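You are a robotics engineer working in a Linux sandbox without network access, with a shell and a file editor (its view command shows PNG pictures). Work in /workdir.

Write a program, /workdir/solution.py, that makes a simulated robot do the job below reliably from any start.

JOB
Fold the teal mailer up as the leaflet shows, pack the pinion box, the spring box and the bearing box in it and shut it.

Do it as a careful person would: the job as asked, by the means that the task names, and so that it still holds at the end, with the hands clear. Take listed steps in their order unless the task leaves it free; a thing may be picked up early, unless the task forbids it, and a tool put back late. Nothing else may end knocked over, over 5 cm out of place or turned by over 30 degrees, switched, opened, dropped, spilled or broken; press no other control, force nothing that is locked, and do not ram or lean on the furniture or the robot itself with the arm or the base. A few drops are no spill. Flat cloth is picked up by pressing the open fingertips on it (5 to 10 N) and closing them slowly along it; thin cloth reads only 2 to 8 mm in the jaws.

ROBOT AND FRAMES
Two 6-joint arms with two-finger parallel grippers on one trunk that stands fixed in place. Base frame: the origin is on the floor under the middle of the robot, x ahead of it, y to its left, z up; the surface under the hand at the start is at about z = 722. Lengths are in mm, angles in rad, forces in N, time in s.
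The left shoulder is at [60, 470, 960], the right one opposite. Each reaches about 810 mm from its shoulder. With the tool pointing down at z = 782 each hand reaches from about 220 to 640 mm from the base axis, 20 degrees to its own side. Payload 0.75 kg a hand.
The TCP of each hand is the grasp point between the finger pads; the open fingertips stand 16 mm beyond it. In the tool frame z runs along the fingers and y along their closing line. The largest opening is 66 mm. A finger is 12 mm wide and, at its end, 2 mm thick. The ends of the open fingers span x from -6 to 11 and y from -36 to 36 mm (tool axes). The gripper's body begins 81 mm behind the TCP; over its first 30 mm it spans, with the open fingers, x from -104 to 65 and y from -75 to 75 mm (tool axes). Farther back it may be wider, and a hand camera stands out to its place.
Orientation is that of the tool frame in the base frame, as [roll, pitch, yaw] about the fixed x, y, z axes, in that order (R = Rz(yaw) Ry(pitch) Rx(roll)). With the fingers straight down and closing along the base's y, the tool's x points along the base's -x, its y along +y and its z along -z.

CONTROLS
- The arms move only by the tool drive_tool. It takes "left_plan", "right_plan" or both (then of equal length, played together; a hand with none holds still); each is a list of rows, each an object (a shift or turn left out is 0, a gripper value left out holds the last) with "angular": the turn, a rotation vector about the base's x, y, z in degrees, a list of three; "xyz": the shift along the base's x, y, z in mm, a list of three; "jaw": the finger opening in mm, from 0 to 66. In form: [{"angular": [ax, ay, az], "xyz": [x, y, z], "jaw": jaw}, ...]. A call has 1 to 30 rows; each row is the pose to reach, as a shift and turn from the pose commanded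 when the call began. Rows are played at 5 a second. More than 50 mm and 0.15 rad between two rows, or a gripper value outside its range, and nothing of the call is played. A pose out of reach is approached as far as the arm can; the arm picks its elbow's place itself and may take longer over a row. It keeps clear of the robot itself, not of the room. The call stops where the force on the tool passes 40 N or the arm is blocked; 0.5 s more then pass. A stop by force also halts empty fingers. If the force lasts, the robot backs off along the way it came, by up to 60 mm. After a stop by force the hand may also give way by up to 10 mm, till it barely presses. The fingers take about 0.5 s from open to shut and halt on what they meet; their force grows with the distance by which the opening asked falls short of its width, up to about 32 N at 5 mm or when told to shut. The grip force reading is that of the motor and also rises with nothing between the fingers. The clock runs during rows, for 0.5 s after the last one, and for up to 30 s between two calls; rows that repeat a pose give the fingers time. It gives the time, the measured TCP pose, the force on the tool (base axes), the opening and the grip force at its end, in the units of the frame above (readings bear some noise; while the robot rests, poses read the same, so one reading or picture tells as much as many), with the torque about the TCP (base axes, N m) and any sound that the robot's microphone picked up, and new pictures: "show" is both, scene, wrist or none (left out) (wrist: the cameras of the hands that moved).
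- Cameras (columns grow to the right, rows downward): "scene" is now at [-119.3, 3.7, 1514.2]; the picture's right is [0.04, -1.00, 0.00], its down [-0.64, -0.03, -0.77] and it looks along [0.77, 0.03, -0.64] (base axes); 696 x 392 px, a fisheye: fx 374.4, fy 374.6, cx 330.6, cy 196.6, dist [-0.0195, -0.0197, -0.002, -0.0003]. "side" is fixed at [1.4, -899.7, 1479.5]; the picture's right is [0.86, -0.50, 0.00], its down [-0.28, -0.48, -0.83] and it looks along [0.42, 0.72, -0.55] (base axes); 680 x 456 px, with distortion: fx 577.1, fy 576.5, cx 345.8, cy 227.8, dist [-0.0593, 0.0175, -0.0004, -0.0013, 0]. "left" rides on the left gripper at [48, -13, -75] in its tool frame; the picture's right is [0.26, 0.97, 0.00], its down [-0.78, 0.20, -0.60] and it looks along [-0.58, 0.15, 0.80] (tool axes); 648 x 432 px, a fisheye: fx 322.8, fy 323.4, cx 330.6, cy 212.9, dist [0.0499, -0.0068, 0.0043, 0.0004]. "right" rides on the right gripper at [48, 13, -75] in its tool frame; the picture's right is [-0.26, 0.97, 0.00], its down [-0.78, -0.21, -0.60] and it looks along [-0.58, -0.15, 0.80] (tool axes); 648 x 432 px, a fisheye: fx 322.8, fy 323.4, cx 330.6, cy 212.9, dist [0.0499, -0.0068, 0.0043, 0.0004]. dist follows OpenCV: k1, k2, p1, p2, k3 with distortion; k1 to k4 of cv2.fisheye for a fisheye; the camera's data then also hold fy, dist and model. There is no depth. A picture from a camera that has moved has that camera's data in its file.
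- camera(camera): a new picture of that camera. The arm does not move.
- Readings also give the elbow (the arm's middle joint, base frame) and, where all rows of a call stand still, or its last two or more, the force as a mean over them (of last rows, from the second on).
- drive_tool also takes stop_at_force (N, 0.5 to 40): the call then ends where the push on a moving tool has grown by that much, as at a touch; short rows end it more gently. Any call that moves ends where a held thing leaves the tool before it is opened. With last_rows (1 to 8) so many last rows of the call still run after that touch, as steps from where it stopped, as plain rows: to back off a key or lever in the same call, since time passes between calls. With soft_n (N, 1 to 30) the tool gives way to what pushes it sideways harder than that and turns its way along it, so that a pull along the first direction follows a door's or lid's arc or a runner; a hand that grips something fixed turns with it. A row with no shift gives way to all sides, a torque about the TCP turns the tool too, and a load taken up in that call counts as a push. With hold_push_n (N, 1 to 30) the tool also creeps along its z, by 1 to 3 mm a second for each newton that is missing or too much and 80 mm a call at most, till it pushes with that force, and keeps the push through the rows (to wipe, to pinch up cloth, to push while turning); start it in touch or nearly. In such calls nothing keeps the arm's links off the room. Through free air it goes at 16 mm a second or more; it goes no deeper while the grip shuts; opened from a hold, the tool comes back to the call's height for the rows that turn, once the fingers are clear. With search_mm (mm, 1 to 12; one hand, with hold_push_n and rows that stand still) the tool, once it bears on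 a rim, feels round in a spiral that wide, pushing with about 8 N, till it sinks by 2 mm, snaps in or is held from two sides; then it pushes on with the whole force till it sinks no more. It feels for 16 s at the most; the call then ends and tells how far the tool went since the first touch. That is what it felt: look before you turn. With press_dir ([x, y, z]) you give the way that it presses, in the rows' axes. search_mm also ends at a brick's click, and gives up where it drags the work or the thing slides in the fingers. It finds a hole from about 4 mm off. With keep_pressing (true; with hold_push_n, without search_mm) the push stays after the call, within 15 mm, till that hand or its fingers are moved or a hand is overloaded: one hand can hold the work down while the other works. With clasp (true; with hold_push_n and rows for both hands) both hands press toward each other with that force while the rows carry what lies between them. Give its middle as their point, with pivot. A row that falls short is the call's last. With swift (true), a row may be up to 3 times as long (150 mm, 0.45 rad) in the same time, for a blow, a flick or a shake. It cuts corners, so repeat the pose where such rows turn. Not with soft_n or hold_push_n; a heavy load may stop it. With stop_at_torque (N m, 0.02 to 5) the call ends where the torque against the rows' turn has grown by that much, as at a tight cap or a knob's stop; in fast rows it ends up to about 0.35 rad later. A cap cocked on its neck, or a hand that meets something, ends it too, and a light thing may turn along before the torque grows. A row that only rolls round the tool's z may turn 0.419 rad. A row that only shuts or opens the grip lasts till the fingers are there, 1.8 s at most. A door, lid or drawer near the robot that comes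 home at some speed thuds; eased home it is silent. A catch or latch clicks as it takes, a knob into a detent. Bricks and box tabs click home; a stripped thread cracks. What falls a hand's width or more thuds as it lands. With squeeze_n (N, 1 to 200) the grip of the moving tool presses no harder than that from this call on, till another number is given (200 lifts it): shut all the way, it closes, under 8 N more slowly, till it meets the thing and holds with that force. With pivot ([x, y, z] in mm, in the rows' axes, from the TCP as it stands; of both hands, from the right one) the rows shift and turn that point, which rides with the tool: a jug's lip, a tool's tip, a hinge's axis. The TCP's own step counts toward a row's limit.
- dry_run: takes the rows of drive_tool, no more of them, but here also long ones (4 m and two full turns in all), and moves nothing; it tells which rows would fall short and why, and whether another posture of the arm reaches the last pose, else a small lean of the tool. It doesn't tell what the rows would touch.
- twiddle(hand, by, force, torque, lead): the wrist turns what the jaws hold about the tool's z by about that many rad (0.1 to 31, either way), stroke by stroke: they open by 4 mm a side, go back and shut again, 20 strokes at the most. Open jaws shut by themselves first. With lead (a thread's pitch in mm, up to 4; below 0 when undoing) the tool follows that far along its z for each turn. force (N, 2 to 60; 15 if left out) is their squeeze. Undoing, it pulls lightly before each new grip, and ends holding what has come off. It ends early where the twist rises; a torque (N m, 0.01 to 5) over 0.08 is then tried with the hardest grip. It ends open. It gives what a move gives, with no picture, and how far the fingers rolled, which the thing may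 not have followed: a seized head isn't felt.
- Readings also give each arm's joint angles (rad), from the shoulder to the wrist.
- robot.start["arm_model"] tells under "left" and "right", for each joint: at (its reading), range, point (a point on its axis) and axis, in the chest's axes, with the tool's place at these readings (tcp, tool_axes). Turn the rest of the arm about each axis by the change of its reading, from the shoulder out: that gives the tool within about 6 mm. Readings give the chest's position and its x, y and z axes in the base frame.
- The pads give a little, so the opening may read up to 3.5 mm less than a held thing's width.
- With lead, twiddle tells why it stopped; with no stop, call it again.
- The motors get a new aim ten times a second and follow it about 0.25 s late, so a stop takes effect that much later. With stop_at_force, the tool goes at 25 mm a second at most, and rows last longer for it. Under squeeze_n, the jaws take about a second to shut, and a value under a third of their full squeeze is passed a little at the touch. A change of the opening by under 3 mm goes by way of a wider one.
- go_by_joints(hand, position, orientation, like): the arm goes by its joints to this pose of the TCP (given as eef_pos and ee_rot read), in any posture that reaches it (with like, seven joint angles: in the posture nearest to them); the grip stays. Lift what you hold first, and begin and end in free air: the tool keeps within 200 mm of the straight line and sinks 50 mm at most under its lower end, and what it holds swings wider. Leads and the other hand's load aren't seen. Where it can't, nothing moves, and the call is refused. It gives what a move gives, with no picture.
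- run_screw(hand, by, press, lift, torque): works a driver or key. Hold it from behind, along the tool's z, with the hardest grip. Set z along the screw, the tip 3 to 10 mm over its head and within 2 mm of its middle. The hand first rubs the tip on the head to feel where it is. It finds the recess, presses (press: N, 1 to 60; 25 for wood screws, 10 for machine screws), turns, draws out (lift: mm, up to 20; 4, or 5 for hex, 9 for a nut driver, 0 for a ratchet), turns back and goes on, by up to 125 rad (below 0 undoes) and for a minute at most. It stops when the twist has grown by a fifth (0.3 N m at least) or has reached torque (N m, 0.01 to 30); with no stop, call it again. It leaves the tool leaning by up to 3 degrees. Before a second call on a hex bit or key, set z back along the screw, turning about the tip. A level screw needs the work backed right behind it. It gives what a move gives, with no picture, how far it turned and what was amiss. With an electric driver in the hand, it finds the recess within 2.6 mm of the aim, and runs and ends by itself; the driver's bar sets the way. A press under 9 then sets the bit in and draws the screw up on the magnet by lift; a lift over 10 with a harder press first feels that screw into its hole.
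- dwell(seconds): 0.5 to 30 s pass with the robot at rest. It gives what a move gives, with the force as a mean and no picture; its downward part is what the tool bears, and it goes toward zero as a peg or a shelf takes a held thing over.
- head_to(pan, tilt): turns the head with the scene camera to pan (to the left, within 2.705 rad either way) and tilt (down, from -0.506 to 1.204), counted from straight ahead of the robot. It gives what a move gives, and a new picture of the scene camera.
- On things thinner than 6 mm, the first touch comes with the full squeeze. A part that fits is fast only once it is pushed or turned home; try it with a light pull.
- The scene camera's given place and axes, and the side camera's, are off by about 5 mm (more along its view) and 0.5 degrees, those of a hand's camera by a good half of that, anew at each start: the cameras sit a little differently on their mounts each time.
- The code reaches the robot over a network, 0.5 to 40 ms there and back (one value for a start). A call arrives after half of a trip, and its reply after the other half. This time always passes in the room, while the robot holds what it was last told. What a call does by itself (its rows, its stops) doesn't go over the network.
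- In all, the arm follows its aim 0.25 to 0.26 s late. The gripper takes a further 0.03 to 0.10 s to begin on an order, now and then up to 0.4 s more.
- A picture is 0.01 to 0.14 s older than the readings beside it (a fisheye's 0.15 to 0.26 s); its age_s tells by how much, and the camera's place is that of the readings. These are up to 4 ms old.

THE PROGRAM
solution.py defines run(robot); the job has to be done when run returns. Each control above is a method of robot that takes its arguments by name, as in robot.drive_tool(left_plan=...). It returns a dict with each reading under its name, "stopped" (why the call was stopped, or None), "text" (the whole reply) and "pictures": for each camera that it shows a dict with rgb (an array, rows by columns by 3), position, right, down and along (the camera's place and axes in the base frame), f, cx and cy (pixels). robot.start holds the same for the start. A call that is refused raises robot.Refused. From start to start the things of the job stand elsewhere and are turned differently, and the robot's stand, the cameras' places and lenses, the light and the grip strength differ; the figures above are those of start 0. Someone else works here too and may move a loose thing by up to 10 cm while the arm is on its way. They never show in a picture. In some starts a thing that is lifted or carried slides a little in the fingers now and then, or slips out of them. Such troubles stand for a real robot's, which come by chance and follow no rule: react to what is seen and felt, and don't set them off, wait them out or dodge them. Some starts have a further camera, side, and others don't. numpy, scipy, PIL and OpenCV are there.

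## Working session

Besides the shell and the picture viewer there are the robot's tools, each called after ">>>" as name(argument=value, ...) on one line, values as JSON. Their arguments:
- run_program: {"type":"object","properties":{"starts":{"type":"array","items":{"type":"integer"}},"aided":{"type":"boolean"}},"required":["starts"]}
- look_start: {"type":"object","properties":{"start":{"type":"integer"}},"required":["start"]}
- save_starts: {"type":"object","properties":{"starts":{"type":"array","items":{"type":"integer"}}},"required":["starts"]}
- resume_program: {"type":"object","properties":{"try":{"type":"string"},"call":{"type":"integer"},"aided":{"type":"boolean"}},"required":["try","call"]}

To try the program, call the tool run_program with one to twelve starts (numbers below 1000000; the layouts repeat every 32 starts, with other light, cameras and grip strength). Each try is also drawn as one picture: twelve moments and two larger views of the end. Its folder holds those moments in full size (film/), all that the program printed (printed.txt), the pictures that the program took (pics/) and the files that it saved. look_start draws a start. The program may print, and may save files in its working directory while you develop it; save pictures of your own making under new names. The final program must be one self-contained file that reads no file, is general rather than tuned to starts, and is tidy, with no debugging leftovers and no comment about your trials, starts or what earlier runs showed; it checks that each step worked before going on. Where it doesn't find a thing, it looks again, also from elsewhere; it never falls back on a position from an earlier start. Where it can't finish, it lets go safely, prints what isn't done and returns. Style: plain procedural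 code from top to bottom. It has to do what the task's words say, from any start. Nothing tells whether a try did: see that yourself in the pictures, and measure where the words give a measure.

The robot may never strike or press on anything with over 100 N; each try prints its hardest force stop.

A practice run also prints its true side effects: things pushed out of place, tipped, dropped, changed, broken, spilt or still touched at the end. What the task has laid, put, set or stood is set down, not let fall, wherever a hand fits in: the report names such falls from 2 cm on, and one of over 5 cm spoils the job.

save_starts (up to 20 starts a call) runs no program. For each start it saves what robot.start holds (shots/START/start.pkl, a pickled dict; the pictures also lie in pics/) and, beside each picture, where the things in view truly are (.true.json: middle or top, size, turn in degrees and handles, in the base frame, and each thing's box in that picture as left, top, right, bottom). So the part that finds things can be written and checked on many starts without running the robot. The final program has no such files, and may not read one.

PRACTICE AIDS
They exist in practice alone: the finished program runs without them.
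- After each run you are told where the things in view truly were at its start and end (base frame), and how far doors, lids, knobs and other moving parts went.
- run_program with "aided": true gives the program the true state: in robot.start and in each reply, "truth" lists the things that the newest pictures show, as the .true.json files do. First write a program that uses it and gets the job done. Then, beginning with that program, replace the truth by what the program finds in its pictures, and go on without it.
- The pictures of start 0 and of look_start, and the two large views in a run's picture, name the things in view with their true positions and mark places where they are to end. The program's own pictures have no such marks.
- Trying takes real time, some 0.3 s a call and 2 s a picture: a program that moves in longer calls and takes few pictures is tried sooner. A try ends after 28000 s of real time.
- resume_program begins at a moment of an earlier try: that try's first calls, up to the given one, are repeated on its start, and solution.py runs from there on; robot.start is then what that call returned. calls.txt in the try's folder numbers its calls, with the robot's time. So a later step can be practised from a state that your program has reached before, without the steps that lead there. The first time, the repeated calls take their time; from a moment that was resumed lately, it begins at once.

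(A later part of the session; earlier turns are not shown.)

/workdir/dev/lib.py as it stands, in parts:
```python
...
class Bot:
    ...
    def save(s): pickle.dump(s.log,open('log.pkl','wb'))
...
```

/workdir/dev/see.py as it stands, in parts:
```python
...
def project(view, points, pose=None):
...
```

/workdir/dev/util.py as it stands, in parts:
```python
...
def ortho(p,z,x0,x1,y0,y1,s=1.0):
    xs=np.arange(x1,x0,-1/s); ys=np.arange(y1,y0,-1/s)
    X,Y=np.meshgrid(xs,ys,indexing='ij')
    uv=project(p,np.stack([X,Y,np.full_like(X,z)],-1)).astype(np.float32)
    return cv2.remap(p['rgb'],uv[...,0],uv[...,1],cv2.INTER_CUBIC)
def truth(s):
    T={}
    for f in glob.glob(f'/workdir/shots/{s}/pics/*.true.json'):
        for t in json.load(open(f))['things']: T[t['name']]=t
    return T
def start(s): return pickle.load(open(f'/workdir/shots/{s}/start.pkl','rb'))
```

```bash
cd /workdir; cat dev/dv.py dev/off.py dev/coll.py dev/util.py dev/lid_ok.py dev/pr.sh; cat /tmp/t5.py; cat /tmp/t2.py; cat solution.py
```

```text
import pickle, os, copy
import core
from core import *
import lib
np.set_printoptions(suppress=True,precision=1,linewidth=200)
G={'c':np.zeros(3),'M':np.eye(3),'tip':{h:np.array([2,0,16.]) for h in HANDS},'n':0}
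class Spy:
    """wraps the robot: remembers the last reply"""
    def __init__(s,robot): s.rb=robot; s.start=robot.start; s.last=robot.start; s.Refused=robot.Refused
    def __getattr__(s,k):
        def f(**kw):
            r=getattr(s.rb,k)(**kw); G['n']+=1
            s.last=r
            open('texts.txt','a').write('#### %d %s\n%s\n'%(G['n'],k,r['text'].split('truth')[0][:2500]))
            for l in r['text'].split('\n'):
                if k!='camera' and l and not l.startswith(('left_','right_','clock','chest','head pan','truth','left joints','right joints','stops so')): print('   NOTE',G['n'],l[:260])
            return r
        return f
def init(robot,cal,resume=None):
    r=Spy(robot)
    if resume:
        a,g=pickle.load(open('/workdir/runs/%s.pkl'%resume,'rb')); ARM.update(a); G.update(g); take_readings(robot.start); return r
    begin(r); lib.devcal(cal)
    for h in HANDS: ARM[h]['offset']=lib.CAL[h][0]
    frame(r); return r
def mark(name):
    pickle.dump((ARM,G),open(name+'.pkl','wb')); print('MARK',name,G['n'])
def frame(r):
    m=lib.mailer(r.last)
    if m: G['c'],G['M']=m
    else: print('no mailer in truth')
def W(h,p,R=None,jaw=None,push=None,free=False):
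    if R is None: R=G['R'+h]
    G['R'+h]=R; Rw=G['M']@R
    return (G['c']+G['M']@np.array(p,float)-Rw@G['tip'][h],Rw,jaw,None if push is None else G['M']@np.array(push,float),free)
def where(h):
    P,R=hand_pose(h); return G['M'].T@(P+R@G['tip'][h]-G['c'])
def mv(r,h,*way,step=15,**kw): return move(r,step=step,**{h:[W(h,*w) for w in way]},**kw)
def fly(r,h,p,R,jaw=None): return move(r,step=40,**{h:[W(h,p,R,jaw,None,True)]})
def short(n): return ''.join(w[0] for w in n.split()).upper() if ' ' in n else n
def say(r,t,h='right'):
    m=lib.mailer(r.last); mm='box(%.0f,%.0f,%.0f)'%(*(G['M'].T@(m[0]-G['c']))[:2],np.degrees(rotvec(m[1]@G['M'].T))[2]) if m else ''
    tl=[x['tilt'] for x in r.last['truth'] if x['name']=='teal mailer' and x['tilt']]
    print(t,where(h),'F',np.round(G['M'].T@ARM[h]['force']).astype(int),'j%.0f'%ARM[h]['width'],' '.join('%s=%.0f'%(short(k),v) for k,v in lib.angles(r.last).items() if abs(v)>1.9),mm,('tilt%s'%tl if tl else ''),flush=True)
def pic(r,c): return r.camera(camera=c)['pictures'][c]
from model import *
def T(h,p,R,jaw=None,push=None,free=False,y=0):
    G['tip'][h]=np.array([2,y,16.]); return W(h,p,R,jaw,push,free)
def safe(f,*a,**k):
    try: return f(*a,**k)
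    except Trouble as e: print('   TROUBLE',e)
def clamp(r,h,name,across,L,top=35,N=14,flip=False):
    _,o,dist=HINGES[name]; H=o*dist+np.array(across,float)+3*Z; hd=np.degrees(np.arctan2(-o[1],-o[0])); J0=min(66,L+10); sg=-1 if flip else 1
    def w(far,z,t,J,push=None,free=False): return T(h,H-o*far+z*Z,orient(hd,t,90*sg),J,push,free,sg*J/2)
    f0=J0-L-4; t0=np.degrees(2.4/J0); D=[0,0,-N]
    move(r,step=40,**{h:[w(f0,60,t0,J0,None,True),w(f0,6,t0,J0)]}); trim(r,[h])
    move(r,step=4,**{h:[w(f0,0,t0,J0),w(f0,0,t0,J0,D),w(f0-3,0,t0,J0-6,D),w(f0-6,0,t0,J0-12,D)]}); say(r,'clamp',h)
    safe(move,r,step=12,**{h:[w(f0-8,0,-top,J0-15,D)]}); say(r,'turn',h)
    move(r,step=15,**{h:[w(f0-4,3,-top,J0),w(f0-4,12,-top,J0)]}); say(r,'off',h)
def held(h,name,ang,p,gamma=0,jaw=0,push=None,free=False,flip=False):
    """tool lying in the panel's plane, tip at flat point p, leaning by gamma from the outward direction (ccw)"""
    R,t=panel_frame(name,ang); o=rot_z(rad(gamma))@HINGES[name][1]
    return T(h,R@np.array([*p,1.5])+t,R@axes_from(-o,-Z if flip else Z),jaw,push,free)
def scoop(h,name,across,L,flip=False,J=24):
    _,o,dist=HINGES[name]; H=o*dist+np.array(across,float); hd=np.degrees(np.arctan2(-o[1],-o[0])); sg=-1 if flip else 1
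    def w(rr,z,t,J,push=None): return T(h,H+o*rr+z*Z,orient(hd,t,90*sg),J,push,False,-sg*max(J,3)/2)
    way=[w(L+8,25,10,50),w(L+6,10,45,J),w(L+4,2,45,J),w(L-9,2,45,J)]
    for a,j in ((15,J-4),(25,12),(35,6),(45,0)): way.append(w((L-12)*np.cos(rad(a)),(L-12)*np.sin(rad(a)),45,j))
    return way
import job
_frame=frame
def frame(r):
    _frame(r); y=np.degrees(rotvec(G['M'])[2]); y0=job.BOX.get('yaw',0); job.set_frame(G['c'],y+360*round((y0-y)/360)); G['BOX']=job.BOX
_say=say
def say(r,t,h='right'):
    if 'at' in job.BOX: G['c'],G['M']=job.BOX['at'],job.BOX['axes']
    G['tip'][h]=np.array([2,0,16.]); _say(r,t,h)
job.say=say
_init=init
def init(robot,cal,resume=None):
    r=_init(robot,cal,resume)
    if resume and 'BOX' in G: job.BOX.update(G['BOX']); G['BOX']=job.BOX
    return r
LAST={}
def ang(r,name):
    for t in r.last.get('truth',[]):
        if 'now' in t: G.setdefault('ang',{})[t['name'].replace('teal mailer ','')]=t['now']
    return G['ang'].get(name,0)

NAMES={'front wall':'front','back wall':'back','lid':'lid','tuck flap':'tuck'}
for sd in ('left','right'): NAMES.update({sd+' front ear':sd+' front ear',sd+' back ear':sd+' back ear',sd+' lid wing':sd+' wing',sd+' outer wall':sd+' outer',sd+' wall top':sd+' top',sd+' inner wall':sd+' inner'})
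_frame2=frame
def frame(r):
    _frame2(r); A=job.BOX.setdefault('angles',{})
    for t in r.last.get('truth',[]):
        k=t['name'].replace('teal mailer ','')
        if 'now' in t and k in NAMES: A[NAMES[k]]=t['now']
def look(r,*cams):
    """refreshes the truth list with new pictures"""
    for c in cams or ('scene',):
        r.camera(camera=c); frame(r)
    print('  look',np.round(job.BOX['at'][:2]),'%.0f'%job.BOX['yaw'],' '.join('%s=%.0f'%(short(k),v) for k,v in job.BOX['angles'].items() if abs(v)>2.4))

_trim=core.trim
def trim(r,hands,*a,**k):
    m0=[hand_pose(h,'goal')[0]-hand_pose(h)[0] for h in hands]; _trim(r,hands,*a,**k)
    for h,m in zip(hands,m0):
        if np.linalg.norm(m)>4 or np.linalg.norm(hand_pose(h,'goal')[0]-hand_pose(h)[0])>2: print('   trim',h,m,'->',hand_pose(h,'goal')[0]-hand_pose(h)[0],ARM[h]['bias']*[1,1,1,57,57,57])
job.trim=trim
"""offline: walks rows without a robot and reports margins"""
import core, dv
from dv import *
def cloud(J):
    P=[]
    for x in (-22,22):
        for y in (-75,0,75):
            for z in (-78,-103): P.append((x,y,z))
    for x,ys,zs in ((62,(-33,33),(-75,-97)),(-115,(-21,21),(-97,-145)),(-60,(-21,21),(-97,-145))):
        P+=[(x,y,z) for y in ys for z in zs]
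    for z in (-130,-200,-230): P+=[(35*np.cos(a),35*np.sin(a),z) for a in np.arange(8)*np.pi/4]
    return np.array(P,float)
CL=cloud(0); LOG=[]
def fake_play(robot,rows,show='none',**o):
    for h,rs in rows.items():
        for q,j,p in rs:
            P,R=chain(h,q)[:2]; C=CL@R.T+P
            deck=np.max([C[:,0]-179,C[:,2]-850],0).min()
            LOG.append((h,q,C[:,2].min()-722,deck,np.abs(q-ARM[h]['goal']).max()))
            ARM[h].update(goal=q,read=q,jaw=j,push=p,width=j)
core.play=fake_play; core.trim=lambda *a,**k:None; dv.trim=core.trim
def reset(c,yaw):
    LOG.clear(); G['c']=np.array([*c,722.]); G['M']=rot_z(rad(yaw))
    for h,s in (('left',1),('right',-1)):
        q=solve(h,np.array([330.,125*s,1000]),DOWN); ARM[h]=dict(offset=np.zeros(6),goal=q,read=q,jaw=66.,push=np.zeros(3))
def report(skip=0):
    L=LOG[skip:]; Q=np.array([l[1] for l in L])
    return 'q%d '%(1+np.minimum(Q-LOW,HIGH-Q).min(0).argmin())+'lim%.2f q5 %.2f tab%.0f deck%.0f dq%.2f'%(np.minimum(Q-LOW,HIGH-Q).min(),np.abs(Q[:,4]).min(),min(l[2] for l in L),min(l[3] for l in L),max(l[4] for l in L))
dv.say=lambda *a,**k:None
import job
job.say=dv.say; job.trim=core.trim
_reset=reset
def reset(c,yaw):
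    _reset(c,yaw); job.set_frame([*c,722],yaw)
def check(label,c,yaw,f,*a,skip=None,**k):
    reset(c,yaw)
    try: f(None,*a,**k); s=report(len(LOG)//3 if skip is None else skip)
    except Trouble as e: s='FAIL %d '%len(LOG)+str(e)[-18:]
    return '%s: %s'%(label,s)
"""offline clearance between a gripper and the mailer's panels (mailer frame)"""
from model import *
import cv2
def mir(P,s): return [(x,s*y) for x,y in P]
OUT={'base':[(-51.5,-83),(51.5,-83),(51.5,83),(-51.5,83)],'front':[(-112.5,-82),(-51.5,-82),(-51.5,82),(-112.5,82)],'back':[(112.5,-82),(51.5,-82),(51.5,82),(112.5,82)],
 'lid':[(112.5,-74),(212,-74),(212,74),(112.5,74)],'tuck':[(212,-68.5),(246,-68.5),(260.5,-62.5),(266.5,-48),(266.5,48),(260.5,62.5),(246,68.5),(212,68.5)]}
EAR=[(110.3,80),(109,103.5),(95,129),(58,129),(54.3,125.5),(54.3,80)]
for sd,s in (('left',1),('right',-1)):
    OUT[sd+' back ear']=mir(EAR,s); OUT[sd+' front ear']=mir([(-x,y) for x,y in EAR],s)
    OUT[sd+' wing']=mir([(204.5,74),(187,125.5),(157,125.5),(145,117.5),(130,104.5),(119,90),(114.5,77),(114.5,74)],s)
    OUT[sd+' outer']=mir([(-52.8,83.3),(52.8,83.3),(52.8,144.5),(-52.8,144.5)],s); OUT[sd+' top']=mir([(-52.8,144.5),(52.8,144.5),(52.8,151.5),(-52.8,151.5)],s)
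    OUT[sd+' inner']=mir([(-49.3,151.5),(49.3,151.5),(46,211),(-46,211)],s)
PTS={}
for k,P in OUT.items():
    P=np.array(P,float); L=[a+(b-a)*t for a,b in zip(P,np.roll(P,-1,0)) for t in np.arange(0,1,3/np.linalg.norm(b-a))]
    L+=[(x,y) for x in np.arange(P[:,0].min(),P[:,0].max(),5) for y in np.arange(P[:,1].min(),P[:,1].max(),5) if cv2.pointPolygonTest(P.astype(np.float32),(float(x),float(y)),False)>0]
    PTS[k]=np.c_[np.array(L),np.full(len(L),1.5)]
def boxes(J):
    B=[('rail',(-22,-75,-103),(22,75,-78)),('body',(-32,-32,-230),(32,32,-103)),('cam',(22,-30,-97),(72,30,-75)),('d405',(-115,-21,-145),(-60,21,-97)),('brk',(-60,-15,-125),(-22,15,-100))]
    for z in np.arange(16,-78,-3.):
        zz=z-1.5; hx=np.interp(-zz,[-16,0,50],[5,8,27]); cx=np.interp(-zz,[-16,50],[2,0]); th=np.interp(-zz,[-16,0,20,40,78],[2,8,17,24,28])
        nm='tip' if z>5 else 'fin'
        B+=[(nm+'+',(cx-hx,J/2,z-3),(cx+hx,J/2+th,z)),(nm+'-',(cx-hx,-J/2-th,z-3),(cx+hx,-J/2,z))]
    return B
def posed(ang):
    out={}
    for k,P in PTS.items():
        R,t=panel_frame(k,ang); out[k]=P@R.T+t
    return out
def clear(P,R,J,ang,lim=8,skip=()):
    B=boxes(J); lo=np.array([b[1] for b in B]); hi=np.array([b[2] for b in B]); res={}
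    for k,W in posed(ang).items():
        if k in skip: continue
        Q=(W-P)@R; Q=Q[(np.abs(Q[:,1])<95)&(Q[:,2]<35)&(np.abs(Q[:,0])<135)]
        if not len(Q): continue
        d=np.maximum(lo[None]-Q[:,None],Q[:,None]-hi[None]); dist=(np.linalg.norm(np.maximum(d,0),axis=2)+np.minimum(d[...,:2].max(2),0)*(d.max(2)<0)).min(0)-1.5
        for b,v in zip(B,dist):
            if v<lim: res[b[0],k]=min(res.get((b[0],k),99),v)
    return res
def hand_pts(P,R,J):
    L=[]
    for n,a,b in boxes(J):
        g=[np.linspace(a[i],b[i],max(2,int((b[i]-a[i])/12)+1)) for i in range(3)]; L.append(np.stack(np.meshgrid(*g),-1).reshape(-1,3))
    return np.vstack(L)@R.T+P
def hands(a,b):
    from scipy.spatial import cKDTree
    return cKDTree(hand_pts(*a)).query(hand_pts(*b))[0].min()
def tool(p,R,J=0,finger=0): return np.array(p,float)-R@[2,finger,16],R,J
def fmt(res): return ' '.join('%s/%s=%.0f'%(a,b,v) for (a,b),v in sorted(res.items(),key=lambda x:x[1]))
import numpy as np, cv2, json, pickle, glob
from PIL import Image
def load_pic(path):
    p=json.load(open(path.replace('.png','.json')))
    p={k:(np.array(v) if isinstance(v,list) else v) for k,v in p.items()}
    p['rgb']=np.array(Image.open(path).convert('RGB'))
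    return p
def project(p,P):
    P=np.asarray(P,float); d=P-p['position']
    x=d@p['right']; y=d@p['down']; z=d@p['along']
    k=p['dist']
    if p['model']=='fisheye':
        r=np.hypot(x,y)+1e-9; t=np.arctan2(r,z); t2=t*t
        td=t*(1+t2*(k[0]+t2*(k[1]+t2*(k[2]+t2*k[3]))))
        u=x/r*td; v=y/r*td
    else:
        a=x/z;b=y/z;r2=a*a+b*b; f=1+r2*(k[0]+r2*(k[1]+r2*k[4]))
        u=a*f+2*k[2]*a*b+k[3]*(r2+2*a*a); v=b*f+k[2]*(r2+2*b*b)+2*k[3]*a*b
    return np.stack([p['cx']+p['f']*u,p['cy']+p['fy']*v],-1)
def ortho(p,z,x0,x1,y0,y1,s=1.0):
    xs=np.arange(x1,x0,-1/s); ys=np.arange(y1,y0,-1/s)
    X,Y=np.meshgrid(xs,ys,indexing='ij')
    uv=project(p,np.stack([X,Y,np.full_like(X,z)],-1)).astype(np.float32)
    return cv2.remap(p['rgb'],uv[...,0],uv[...,1],cv2.INTER_CUBIC)
def truth(s):
    T={}
    for f in glob.glob(f'/workdir/shots/{s}/pics/*.true.json'):
        for t in json.load(open(f))['things']: T[t['name']]=t
    return T
def start(s): return pickle.load(open(f'/workdir/shots/{s}/start.pkl','rb'))
import sys; sys.path.insert(0,'/workdir/dev')
from dv import *
from job import *
from dv import say, trim
def run(robot):
    r=init(robot,7,'059_start7/a'); h='left'
    leg = tuck_leg
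    move(r, step=30, left=[tip_to([0,15,235],orient(0,30,90),66), tip_to([50,15,225],orient(0,20,90),66,finger=-33), leg(-12,49,28,20)])
    trim(r, ["left"], 2)
    move(r, step=12, left=[leg(*st) for st in ((5,49,28,15),(22,49,28,10,66,1),(36,52,28,3,66,1),(42,75,28,-3,62,2))]); say(r,'75',h)
    for st in ((49,96,28,54),(53,108,28,60),(58,115,28,62),(66,115,26,64),(73,110,22,66)):
        move(r, step=8, left=[corner_leg(*st)]); say(r, str(st), 'left')
    look(r,'side'); mark('d')
    for st in ((72,66,15,60,2),(80,70,5,66,3),(90,74,0,66,4),(92,74,0,66,10)):
        move(r, step=10, left=[lid_leg(*st)]); say(r, str(st), 'left')
    look(r,'side'); mark('e')
    move(r,step=10,left=[tip_to([-20,15,160],orient(0,0,90),66,finger=33)]); say(r,'off',h); look(r,'side'); unhold(r)
    take_readings(r.dwell(seconds=10)); look(r,'side')
#!/bin/bash
# prints the newest run's log without the angles of finished panels
d=$(ls -d /workdir/runs/* | tail -1); echo $d
sed -E 's/ (LWT|RWT|LIW|RIW|LOW|ROW|LFE|RFE|LBE|RBE|LO|RO|LT|RT|LI|RI|FW|front)=[0-9]+//g' $d/printed.txt | cut -c1-200 | head -${1:-100}
import sys,time; sys.path.insert(0,'/workdir/dev')
from see import *; import util
from PIL import Image
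np.set_printoptions(precision=0,suppress=True,linewidth=200)
class R: pass
ims=[]
for s in range(32):
    st=util.start(s); r=R(); r.start=st; begin(r); HEAD['shift']=np.zeros(6); A=util.truth(s); T=A['teal mailer']
    v=view_of('scene',st['pictures']['scene']); set_frame(T['centre'],T['yaw']+90)
    n=fit([v],{'scene':[5]*3+[.009]*3},(25,15,8,4,2))
    c=from_above(v,TABLE,[450,100],260,4.0); R_,G_,B_=c[...,0],c[...,1],c[...,2]
    org=cv2.morphologyEx(((R_>1.55*G_)&(R_>2.6*B_)&(R_>90)).astype(np.uint8),cv2.MORPH_OPEN,np.ones((3,3))); yy,xx=np.where(org); P=np.c_[450+(xx-130)*4,100+(yy-130)*4]; P=P[P[:,1]>250]
    t=A['order tray']; a=rad(t['yaw']); C=np.array([[t['centre'][0]+i*50*np.cos(a)-j*125*np.sin(a),t['centre'][1]+i*50*np.sin(a)+j*125*np.cos(a)] for i in (1,-1) for j in (1,-1)])
    W=np.vstack([np.c_[OUTLINES[k],np.zeros(len(OUTLINES[k]))] for k in PANELS])@BOX['axes'].T+BOX['at']
    near=P[(P[:,0]<460)]
    print(s,'c',np.array(T['centre'][:2]),'psi %.0f'%BOX['yaw'],'blank x %.0f..%.0f y %.0f..%.0f'%(W[:,0].min(),W[:,0].max(),W[:,1].min(),W[:,1].max()),'tray edge',C[C[:,1].argsort()[-2:]].ravel(),'shirt',near[near[:,1].argmin()] if len(near) else None, 'gap %.0f'%(near[:,1].min()-C[:,1].max()) if len(near) else '')
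    im=np.ascontiguousarray(c.transpose(1,0,2)[::-1,::-1].astype(np.uint8))[40:200,15:245].copy(); cv2.putText(im,str(s),(3,14),0,.5,(255,255,0)); cv2.line(im,(0,129-38-40),(230,129-38-40),(255,0,0)); ims.append(im)
Image.fromarray(np.vstack([np.hstack((ims+[ims[0]*0]*4)[i:i+6]) for i in range(0,36,6)])).save('/tmp/m.png')
import sys,time,pickle,glob; sys.path.insert(0,'/workdir/dev')
from see import *; import util
np.set_printoptions(precision=1,suppress=True,linewidth=200)
class R: pass
OPS={'left':[([412,235,725],orient(180,2,-90)),([330,110,725],orient(0,3,90)),([380,300,725],orient(-90,45,90)),([380,190,750],orient(-90,0,90)),([440,100,840],orient(0,10,90)),([380,200,760],orient(-100,45,-90))],
 'right':[([300,50,725],orient(70,47,0)),([410,60,725],orient(85,45,90)),([400,-150,730],orient(90,18,180)),([375,100,740],orient(90,18,180)),([380,0,786],orient(90,60,-90))]}
def tips(): return {h:np.array([chain(h,solve(h,np.array(p)-16*Rr[:,2],Rr)+ARM[h]['offset'])[0]+16*chain(h,solve(h,np.array(p)-16*Rr[:,2],Rr)+ARM[h]['offset'])[1][:,2]-p for p,Rr in OPS[h]]) for h in HANDS}
for s in (7,27):
    st=util.start(s); r=R(); r.start=st; T=util.truth(s)['teal mailer']; log=pickle.load(open('runs/004_start%d/log.pkl'%s,'rb'))
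    files=sorted(glob.glob('runs/004_start%d/pics/*.png'%s))[4:]; L=[l for l in log if l[2]]; assert len(L)==len(files)
    begin(r); V={'left':[],'right':[]}
    for l,f in zip(L,files):
        take_readings(l[1]); V[l[2][0]].append(view_of(l[2][0],util.load_pic(f)))
    sv=view_of('scene',st['pictures']['scene']); rng=np.random.default_rng(0)
    def cal(views):
        begin(r); HEAD['shift']=np.zeros(6); set_frame([400,120],0); search_mailer(sv,np.arange(-90,90,6))
        for v in views+[sv]: v['wobble']=np.zeros(6)
        for h in HANDS: ARM[h]['mount'][:3]=find_fingers([v for v in views if v['name']==h])
        fit([sv],{'place':[10,10,5],'scene':[5]*3+[.009]*3}); return fit(views+[sv],CALIBRATION,(25,15,8,5,3,2,2))
    t=time.time(); n=cal(V['left']+V['right']); full=tips(); c0=BOX['at'][:2].copy()
    print(s,n.sum(1),BOX['at'][:2]-T['centre'][:2],BOX['yaw']-T['yaw']-90,'%.1fs'%(time.time()-t))
    for h in HANDS: print(h,np.degrees(ARM[h]['offset']),ARM[h]['mount']*[1,1,1,57,57,57],'wobble',np.std([v['wobble'] for v in V[h]],0)*[1,1,1,570,570,570])
    for k in (3,4,6):
        E=[]
        for i in range(4):
            n=cal([V[h][j] for h in HANDS for j in rng.choice(26,k,replace=False)]); tp=tips(); d=np.r_[BOX['at'][:2]-c0,0]
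            E.append([np.linalg.norm(tp[h]-full[h]-d,axis=1) for h in HANDS])
        print(k,np.mean([e[0] for e in E],0),np.mean([e[1] for e in E],0),max(e[0].max() for e in E))
import sys; sys.path.insert(0,'/workdir/dev')
from dv import *
from job import *
from dv import say, trim
def run(robot):
    r=init(robot,7,'059_start7/a'); h='left'
    leg = tuck_leg
    move(r, step=30, left=[tip_to([0,15,235],orient(0,30,90),66), tip_to([50,15,225],orient(0,20,90),66,finger=-33), leg(-12,49,28,20)])
    trim(r, ["left"], 2)
    move(r, step=12, left=[leg(*st) for st in ((5,49,28,15),(22,49,28,10,66,1),(36,52,28,3,66,1),(42,75,28,-3,62,2))]); say(r,'75',h)
    for st in ((49,96,28,54),(53,108,28,60),(58,115,28,62),(66,115,26,64),(73,110,22,66)):
        move(r, step=8, left=[corner_leg(*st)]); say(r, str(st), 'left')
    look(r,'side'); mark('d')
    for st in ((72,66,15,60,2),(80,70,5,66,3),(90,74,0,66,4),(92,74,0,66,10)):
        move(r, step=10, left=[lid_leg(*st)]); say(r, str(st), 'left')
    look(r,'side'); mark('e')
    move(r,step=10,left=[tip_to([-20,15,160],orient(0,0,90),66,finger=33)]); say(r,'off',h); look(r,'side'); unhold(r)
    take_readings(r.dwell(seconds=10)); look(r,'side')
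```

View /workdir/start0/pics/000_scene.png

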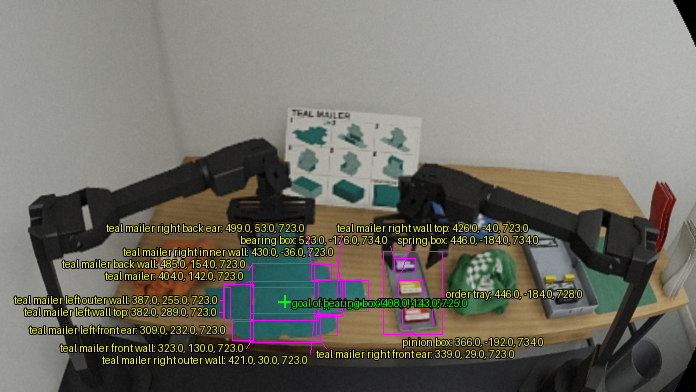

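```bash
cd /workdir; python3 - <<'E'
import re
s=open('/tmp/t5.py').read()
s=s.replace("t=A['order tray']; a=rad(t['yaw'])","t=A.get('order tray') or next((A[k] for k in ('spring box',) if k in A),{'centre':[0,0,0],'yaw':0}); a=rad(t['yaw'])")
open('/tmp/t5.py','w').write(s)
E
python3 /tmp/t5.py; python3 -c "
import sys; sys.path.insert(0,'dev'); import util
for s in (4,7): print({k:(v['centre'],v.get('yaw')) for k,v in util.truth(s).items() if 'mailer ' not in k})"
```

```text
0 c [404. 142.] psi 8 blank x 281..675 y -73..357 tray edge [ 316. -147.  565. -121.] shirt [458 392] gap 513
1 c [402. 169.] psi -48 blank x 214..623 y -66..344 tray edge [542. -95. 293. -73.] shirt [390 412] gap 485
2 c [279. 189.] psi -28 blank x 134..538 y -19..397 tray edge [502. -95. 253. -82.] shirt [310 420] gap 502
3 c [364.  96.] psi 34 blank x 208..615 y -105..305 tray edge [ 315. -120.  565. -120.] shirt [410 368] gap 488
4 c [380. 121.] psi 29 blank x 234..638 y -86..328 tray edge [ 561. -147.  312. -121.] shirt [366 368] gap 489
5 c [353. 192.] psi -13 blank x 224..623 y -24..408 tray edge [310. -93. 559. -71.] shirt [414 416] gap 487
6 c [322. 208.] psi 10 blank x 197..593 y -8..424 tray edge [286. -49. 536. -41.] shirt [362 464] gap 505
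7 c [361. 133.] psi 3 blank x 244..630 y -80..346 tray edge [ 284. -114.  534. -114.] shirt [414 416] gap 530
8 c [358. 141.] psi 8 blank x 235..629 y -74..356 tray edge [307. -84. 557. -80.] shirt [442 416] gap 496
9 c [321.  96.] psi -12 blank x 193..592 y -120..312 tray edge [ 327. -154.  564.  -77.] shirt [366 368] gap 445
10 c [315. 117.] psi -23 blank x 174..579 y -95..329 tray edge [ 545. -136.  296. -118.] shirt [442 364] gap 482
11 c [336. 133.] psi 23 blank x 195..600 y -79..345 tray edge [312. -86. 562. -86.] shirt [358 416] gap 502
12 c [305.  69.] psi -22 blank x 165..570 y -144..282 tray edge [ 550. -147.  300. -139.] shirt [442 364] gap 503
13 c [394.  65.] psi 71 blank x 180..608 y -72..333 tray edge [474. -73. 225. -55.] shirt [358 460] gap 515
14 c [328. 118.] psi 16 blank x 195..597 y -98..334 tray edge [ 284. -134.  534. -126.] shirt [342 368] gap 494
15 c [332. 115.] psi -7 blank x 210..602 y -100..330 tray edge [ 322. -144.  571. -122.] shirt [366 364] gap 486
16 c [292. 112.] psi -2 blank x 177..560 y -100..324 tray edge [338. -83. 586. -48.] shirt [314 416] gap 464
17 c [350. 112.] psi -28 blank x 205..609 y -96..320 tray edge [ 228. -133.  477. -115.] shirt [362 368] gap 483
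18 c [306. 141.] psi -8 blank x 183..577 y -74..356 tray edge [ 357. -114.  607. -110.] shirt [362 368] gap 478
19 c [316.  97.] psi 10 blank x 191..587 y -119..313 tray edge [ 233. -144.  479. -101.] shirt [346 364] gap 465
20 c [353. 222.] psi -28 blank x 208..612 y 14..430 tray edge [374. -45. 618.  11.] shirt [418 468] gap 457
21 c [430. 129.] psi 48 blank x 242..651 y -46..364 tray edge [ 502. -104.  253.  -86.] shirt [362 368] gap 454
22 c [356. 156.] psi -2 blank x 241..624 y -56..368 tray edge [ 329. -145.  578. -119.] shirt [442 368] gap 487
23 c [300. 138.] psi -29 blank x 154..558 y -69..345 tray edge [318. -81. 566. -50.] shirt [362 420] gap 470
24 c [301. 229.] psi -14 blank x 170..571 y 13..445 tray edge [222. -35. 471. -13.] shirt [310 468] gap 481
25 c [399. 196.] psi -6 blank x 279..669 y -19..411 tray edge [224. -67. 473. -54.] shirt [358 468] gap 522
26 c [316. 120.] psi 19 blank x 179..584 y -94..334 tray edge [ 290. -127.  540. -127.] shirt [362 364] gap 491
27 c [334. 100.] psi 3 blank x 217..603 y -113..313 tray edge [ 262. -150.  504.  -89.] shirt [370 368] gap 457
28 c [364. 119.] psi 31 blank x 216..619 y -86..324 tray edge [ 612. -131.  363. -105.] shirt [358 368] gap 473
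29 c [344. 176.] psi -22 blank x 204..609 y -37..389 tray edge [341. -47. 585.   9.] shirt [410 468] gap 459
30 c [309. 166.] psi -24 blank x 167..572 y -45..377 tray edge [269. -34. 518. -21.] shirt [358 468] gap 489
31 c [411. 123.] psi 50 blank x 220..627 y -48..363 tray edge [ 224. -144.  469.  -92.] shirt [310 368] gap 460
{'teal mailer': ([380.0, 121.0, 723.0], -61.0), 'pinion box': ([352.0, -175.0, 734.0], -96.0), 'spring box': ([431.0, -184.0, 734.0], -96.0), 'bearing box': ([509.0, -192.0, 734.0], -96.0)}
{'teal mailer': ([361.0, 133.0, 723.0], -87.0), 'pinion box': ([329.0, -163.0, 734.0], -90.0), 'spring box': ([409.0, -164.0, 734.0], -90.0), 'bearing box': ([487.0, -165.0, 734.0], -90.0), 'order tray': ([409.0, -164.0, 728.0], -90.0), 'green club t-shirt': ([417.0, -344.0, 748.0], None)}
```

View /tmp/m.png

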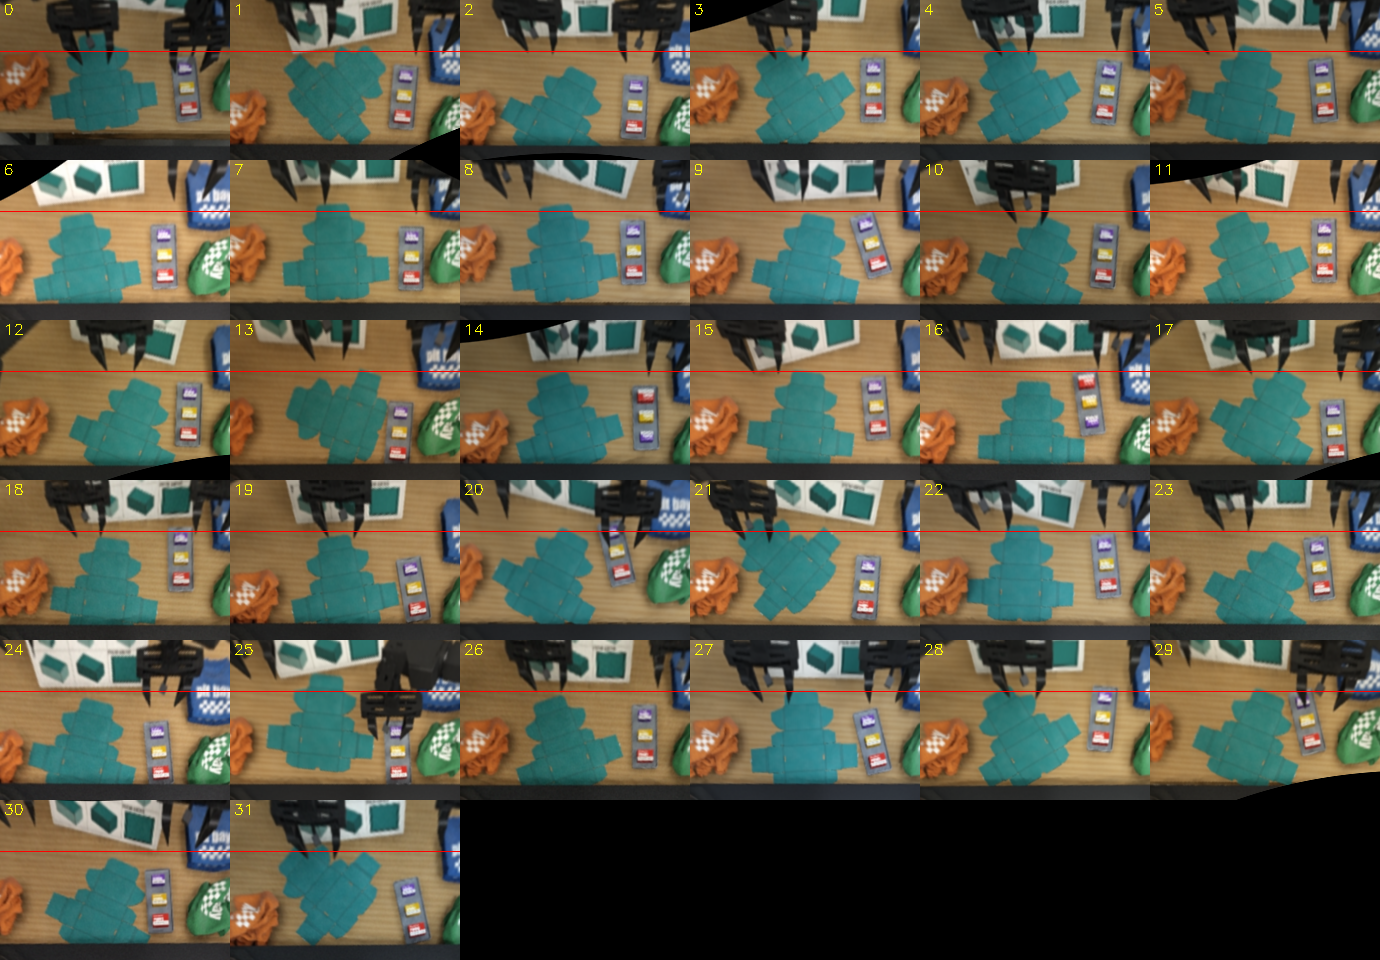

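```bash
cd /workdir; ls runs/055_start7; for r in 049 051 053 054 055 056; do echo == $r; cat runs/${r}_start7/solution.py 2>/dev/null | tail -n +5 | cut -c1-220; done; tail -2 runs/061_start7/calls.txt | cut -c1-150; python3 -c "
import sys; sys.path.insert(0,'dev'); import util
print({(k,tuple(v['size'])) for s in range(32) for k,v in util.truth(s).items() if 'box' in k and 'size' in v and 'goal' not in k})"; sed -n 1,40p dev/lib.py | cut -c1-200
```

```text
b.pkl
calls.txt
film
film.png
pics
printed.txt
solution.py
texts.txt
== 049
def run(robot):
    r=init(robot,7,'047_start7/e'); h='left'
    roll_flap(r,'right'); 
    move(r,step=40,left=[tip_to([-60,-190,200],orient(90,20,-90),66,free=True)]); unhold(r)
    move(r,step=40,right=[(np.array([330.,-200,950]),orient(60,30,90),0,None,True)]);
    look(r,'side','left','scene'); mark('f')
== 051
def run(robot):
    r=init(robot,7,'049_start7/f'); h='left'
    for k in HANDS: ARM[k]['bias']=np.zeros(6)
    turn_round(r,'right',(360,85),90,(375,100))
    move(r,step=40,left=[(np.array([340.,290,975]),DOWN,66,None,True)]); look(r,'scene')
    for k,(n,at) in enumerate((('pinion box',[329,-163,734]),('spring box',[409,-164,734]),('bearing box',[487,-165,734]))):
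        pick(r,at,90); print([round(x) for x in ARM['right']['force']]); place(r,3+16*k); look(r,'right')
        print([(t['name'],t['centre'],t['yaw'],t['tilt']) for t in r.last['truth'] if t['name'].endswith(' box')])
    move(r,step=40,right=[(np.array([350.,-200,950]),orient(60,30,90),0,None,True)]); mark('a')
    turn_round(r,'left',(392,80),0,(375,85))
    move(r,step=40,left=[tip_to([0,200,200],orient(-90,30,0),52,free=True)]); look(r,'side','scene'); mark('b')
== 053
def run(robot):
    r=init(robot,7,'051_start7/b'); h='left'
    for k in HANDS: ARM[k]['bias']=np.zeros(6)
    hold_by_wall(r,'right','right'); say(r,'held')
    fold_wing(r,'left','left'); look(r,'side'); unhold(r); mark('a')
    move(r,step=40,right=[tip_to([0,-200,180],orient(90,50,0),52,free=True)])
    hold_by_wall(r,'left','left'); say(r,'held',h)
    fold_wing(r,'right','right'); look(r,'side'); unhold(r)
    move(r,step=40,left=[tip_to([0,200,200],orient(-90,30,0),66,free=True)]); mark('b')
    hold_by_wall(r,'right','right',y=79,force=20,tilt=60); say(r,'held'); look(r,'side'); mark('c')
    shut_lid(r); look(r,'side')
    move(r,step=10,left=[tip_to([-1,25,120],orient(0,0,90),50,finger=25)]); say(r,'off',h); look(r,'side'); unhold(r)
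    take_readings(r.dwell(seconds=10)); look(r,'side')
== 054
def run(robot):
    r=init(robot,7,'053_start7/a'); h='left'
    move(r,step=40,right=[tip_to([0,-200,180],orient(90,50,0),52,free=True)])
    hold_by_wall(r,'left','left'); say(r,'held',h)
    fold_wing(r,'right','right'); look(r,'side'); unhold(r)
    move(r,step=40,left=[tip_to([0,200,200],orient(-90,30,0),66,free=True)]); mark('b')
    hold_by_wall(r,'right','right',y=79,force=20,tilt=60); say(r,'held'); look(r,'side'); mark('c')
    shut_lid(r); look(r,'side')
    move(r,step=10,left=[tip_to([-1,25,120],orient(0,0,90),50,finger=25)]); say(r,'off',h); look(r,'side'); unhold(r)
    take_readings(r.dwell(seconds=10)); look(r,'side')
== 055
def run(robot):
    r=init(robot,7,'054_start7/b'); h='right'
    hold_by_wall(r,'left','left'); say(r,'held','left')
    leg=lambda *a,**k: wing_leg('right',*a,**k)
    move(r,step=40,right=[leg(55,41,70,True),leg(55)]); trim(r,[h],2); look(r,'side')
    for dw in (0.5,15):
        move(r,step=10,right=[leg(a,force=4) for a in (70,90,110,130)]+[leg(150,force=1)]); say(r,'150',h)
        move(r,step=8,right=[leg(163,38,jaw=15)]*3); say(r,'pinched',h)
        take_readings(r.dwell(seconds=dw)); say(r,'dwelt',h)
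        for a in (150,135,120,105,90,75,60):
            move(r,step=6,right=[leg(a)]); say(r,'rel %d'%a,h)
    move(r,step=12,right=[leg(60,41,70)]); say(r,'away',h); look(r,'side'); unhold(r)
    move(r,step=40,left=[tip_to([0,200,200],orient(-90,30,0),66,free=True)]); look(r,'side'); mark('b')
== 056
def run(robot):
    r=init(robot,7,'055_start7/b'); h='left'
    hold_by_wall(r,'right','right',y=81,force=24,tilt=60,x=-10); say(r,'held'); look(r,'side'); mark('c')
    leg = tuck_leg
    move(r, step=40, left=[tip_to([110, 170, 210], rot_x(-0.5) @ orient(0, 0, 90), 66, free=True), leg(-15, 0, 30, 0)])
    trim(r, ["left"], 2)
    for st in ((0,0,30,0),(15,2,30,0),(30,5,30,0),(45,8,30,0),(60,10,30,0),(72,20,32,8),(68,42,38,25),(60,70,42,34),(53,95,42,34),(50,114,42,32)):
        move(r, step=10, left=[leg(*st)]); say(r, str(st), 'left')
    look(r,'side','right'); mark('d')
    for st in ((55,113,40,20,56),(64,108,30,12,52),(75,101,18,2,50),(88,92,-3,-6,50)):
        move(r, step=10, left=[leg(*st)]); say(r, str(st), 'left')
    look(r,'side','right'); mark('e')
    move(r,step=10,left=[tip_to([-1,25,120],orient(0,0,90),50,finger=25)]); say(r,'off',h); look(r,'side'); unhold(r)
    take_readings(r.dwell(seconds=10)); look(r,'side')
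326 707.8 s dwell
327 707.8 s camera
{('spring box', (56.0, 40.0, 16.0)), ('pinion box', (62.0, 44.0, 16.0)), ('bearing box', (50.0, 36.0, 16.0))}
import numpy as np, pickle
from kin import *
D=np.radians
def orient(az,tilt,spin=0): return rz(D(az))@ry(-D(tilt))@np.diag([-1.,1,-1])@rz(D(spin))
class Bot:
    def __init__(s,robot):
        s.robot=robot; s.r=robot.start; s.cmd={h:meas(s.r,h) for h in SH}; s.log=[]
    def rows(s,h,way,step,astep):
        P0,R0=s.cmd[h]; P,R=P0,R0; out=[]
        for w in way:
            P1=P if w[0] is None else np.array(w[0],float); R1=R if w[1] is None else w[1]; j=w[2] if len(w)>2 else None
            v=rv(R1@R.T); n=max(1,int(np.ceil(max(np.linalg.norm(P1-P)/step,np.linalg.norm(v)/astep))))
            for i in range(1,n+1): out.append((P+(P1-P)*i/n,ex(v*i/n)@R,j))
            P,R=P1,R1
        return out
    def go(s,left=None,right=None,step=25,astep=0.12,show='none',**kw):
        pl={h:s.rows(h,w,step,astep) for h,w in (('left',left),('right',right)) if w}
        n=max(len(p) for p in pl.values())
        for p in pl.values(): p+= [p[-1]]*(n-len(p))
        for a in range(0,n,30):
            args={}
            for h,p in pl.items():
                P0,R0=s.cmd[h]; L=[]
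                for P,R,j in p[a:a+30]:
                    row={'xyz':[float(v) for v in P-P0],'angular':[float(v) for v in np.degrees(rv(R@R0.T))]}
                    if j is not None: row['jaw']=float(j)
                    L.append(row)
                args[h+'_plan']=L
            s.r=r=s.robot.drive_tool(show=show if a+30>=n else 'none',**args,**kw)
            for h,p in pl.items():
                s.cmd[h]=meas(r,h) if r['stopped'] else p[a:a+30][-1][:2]
            s.log.append(({h:s.cmd[h] for h in SH},{k:v for k,v in r.items() if k!='pictures'},list(r.get('pictures',{}))))
            if r['stopped']: print('STOP',r['stopped']); break
            for k in r:
                if 'short' in k or 'sound' in k: print('NOTE',k,r[k])
        return r
    def settle(s,h,P,R=None,tol=1.5,n=4,gain=1.0):
        for i in range(n):
            Pm,Rm=meas(s.r,h); e=np.array(P)-Pm
            if np.linalg.norm(e)<tol: break
```

```bash
cd /workdir; (cd dev; git init -q . 2>/dev/null; git add -A >/dev/null 2>&1; git -c user.name=a -c user.email=a@b commit -qm before-pipeline; git log --oneline | head -2); python3 - <<'E'
import sys; sys.path.insert(0,'dev'); import util, numpy as np, cv2
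from PIL import Image
rows=[]
for cam in ('scene','right'):
  ims=[]
  for s in (0,6,9,14,16,20,27,31):
    st=util.start(s); p=st['pictures'][cam]; T=util.truth(s)['spring box']['centre']
    ims.append(util.ortho(p,742,T[0]-140,T[0]+140,T[1]-70,T[1]+70,1.2))
  rows.append(np.hstack(ims))
Image.fromarray(np.vstack(rows)).save('/tmp/m.png')
for s in (0,6,9,14,16,20,27,31):
    st=util.start(s); p=st['pictures']['scene']; A=util.truth(s)
    print(s,[ (k[:3],A[k]['yaw']) for k in A if k.endswith(' box') and 'goal' not in k])
E
```

```text
0 [('pin', -84.0), ('spr', -84.0), ('bea', -84.0)]
6 [('pin', -88.0), ('spr', -88.0), ('bea', -88.0)]
9 [('pin', -72.0), ('spr', -72.0), ('bea', -72.0)]
14 [('pin', 92.0), ('spr', 92.0), ('bea', 92.0)]
16 [('pin', 98.0), ('spr', 98.0), ('bea', 98.0)]
20 [('pin', -77.0), ('spr', -77.0), ('bea', -77.0)]
27 [('pin', -76.0), ('spr', -76.0), ('bea', -76.0)]
31 [('pin', -78.0), ('spr', -78.0), ('bea', -78.0)]bash: git: command not found
bash: git: command not found
```

View /tmp/m.png

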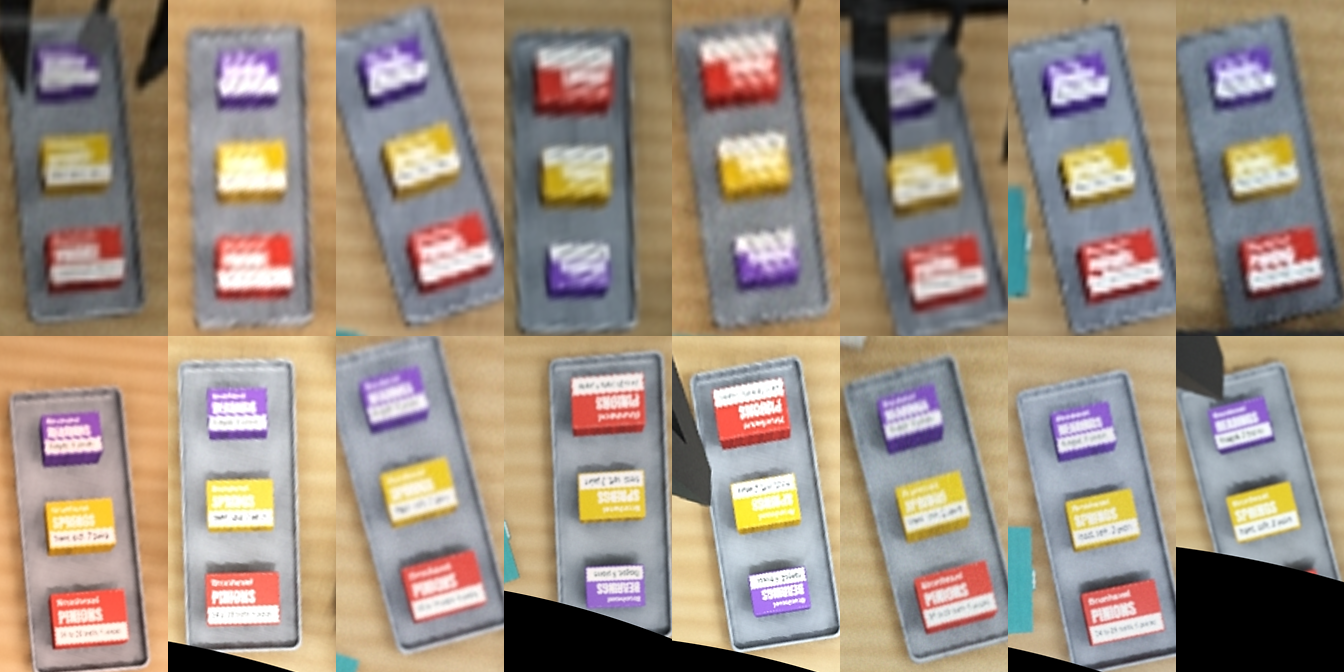

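```bash
cd /workdir; python3 - <<'E'
import sys; sys.path.insert(0,'dev'); import util, numpy as np, cv2
from PIL import Image
print({k for s in range(32) for k in util.truth(s) if 'mailer' not in k})
L=[s for s in range(32) if 'side' in util.start(s)['pictures']]; print(L)
ims=[]
for s in [x for x in (9,12,14,15,17,19,27,26,10,23) if x in L][:4]:
    p=util.start(s)['pictures']['side']; im=p['rgb'].copy()
    for x,col in ((600,(255,0,0)),(700,(0,0,255))):
        for z in (722,822):
            uv=util.project(p,[[x,y,z] for y in range(-100,401,50)]).astype(int)
            for u in uv: cv2.circle(im,tuple(map(int,u)),2,col,-1)
    cv2.putText(im,str(s),(230,70),0,.7,(255,255,0),2); ims.append(im[30:330,130:600])
Image.fromarray(np.vstack([np.hstack(ims[:2]),np.hstack(ims[2:4])])).save('/tmp/m.png')
E
```

```text
{'order tray', 'green club t-shirt', 'bearing box', 'pinion box', 'spring box'}
[0, 1, 2, 3, 4, 5, 6, 7, 8, 9, 10, 11, 12, 13, 14, 15, 16, 17, 18, 19, 20, 21, 22, 23, 24, 25, 26, 27, 28, 29, 30, 31]
```

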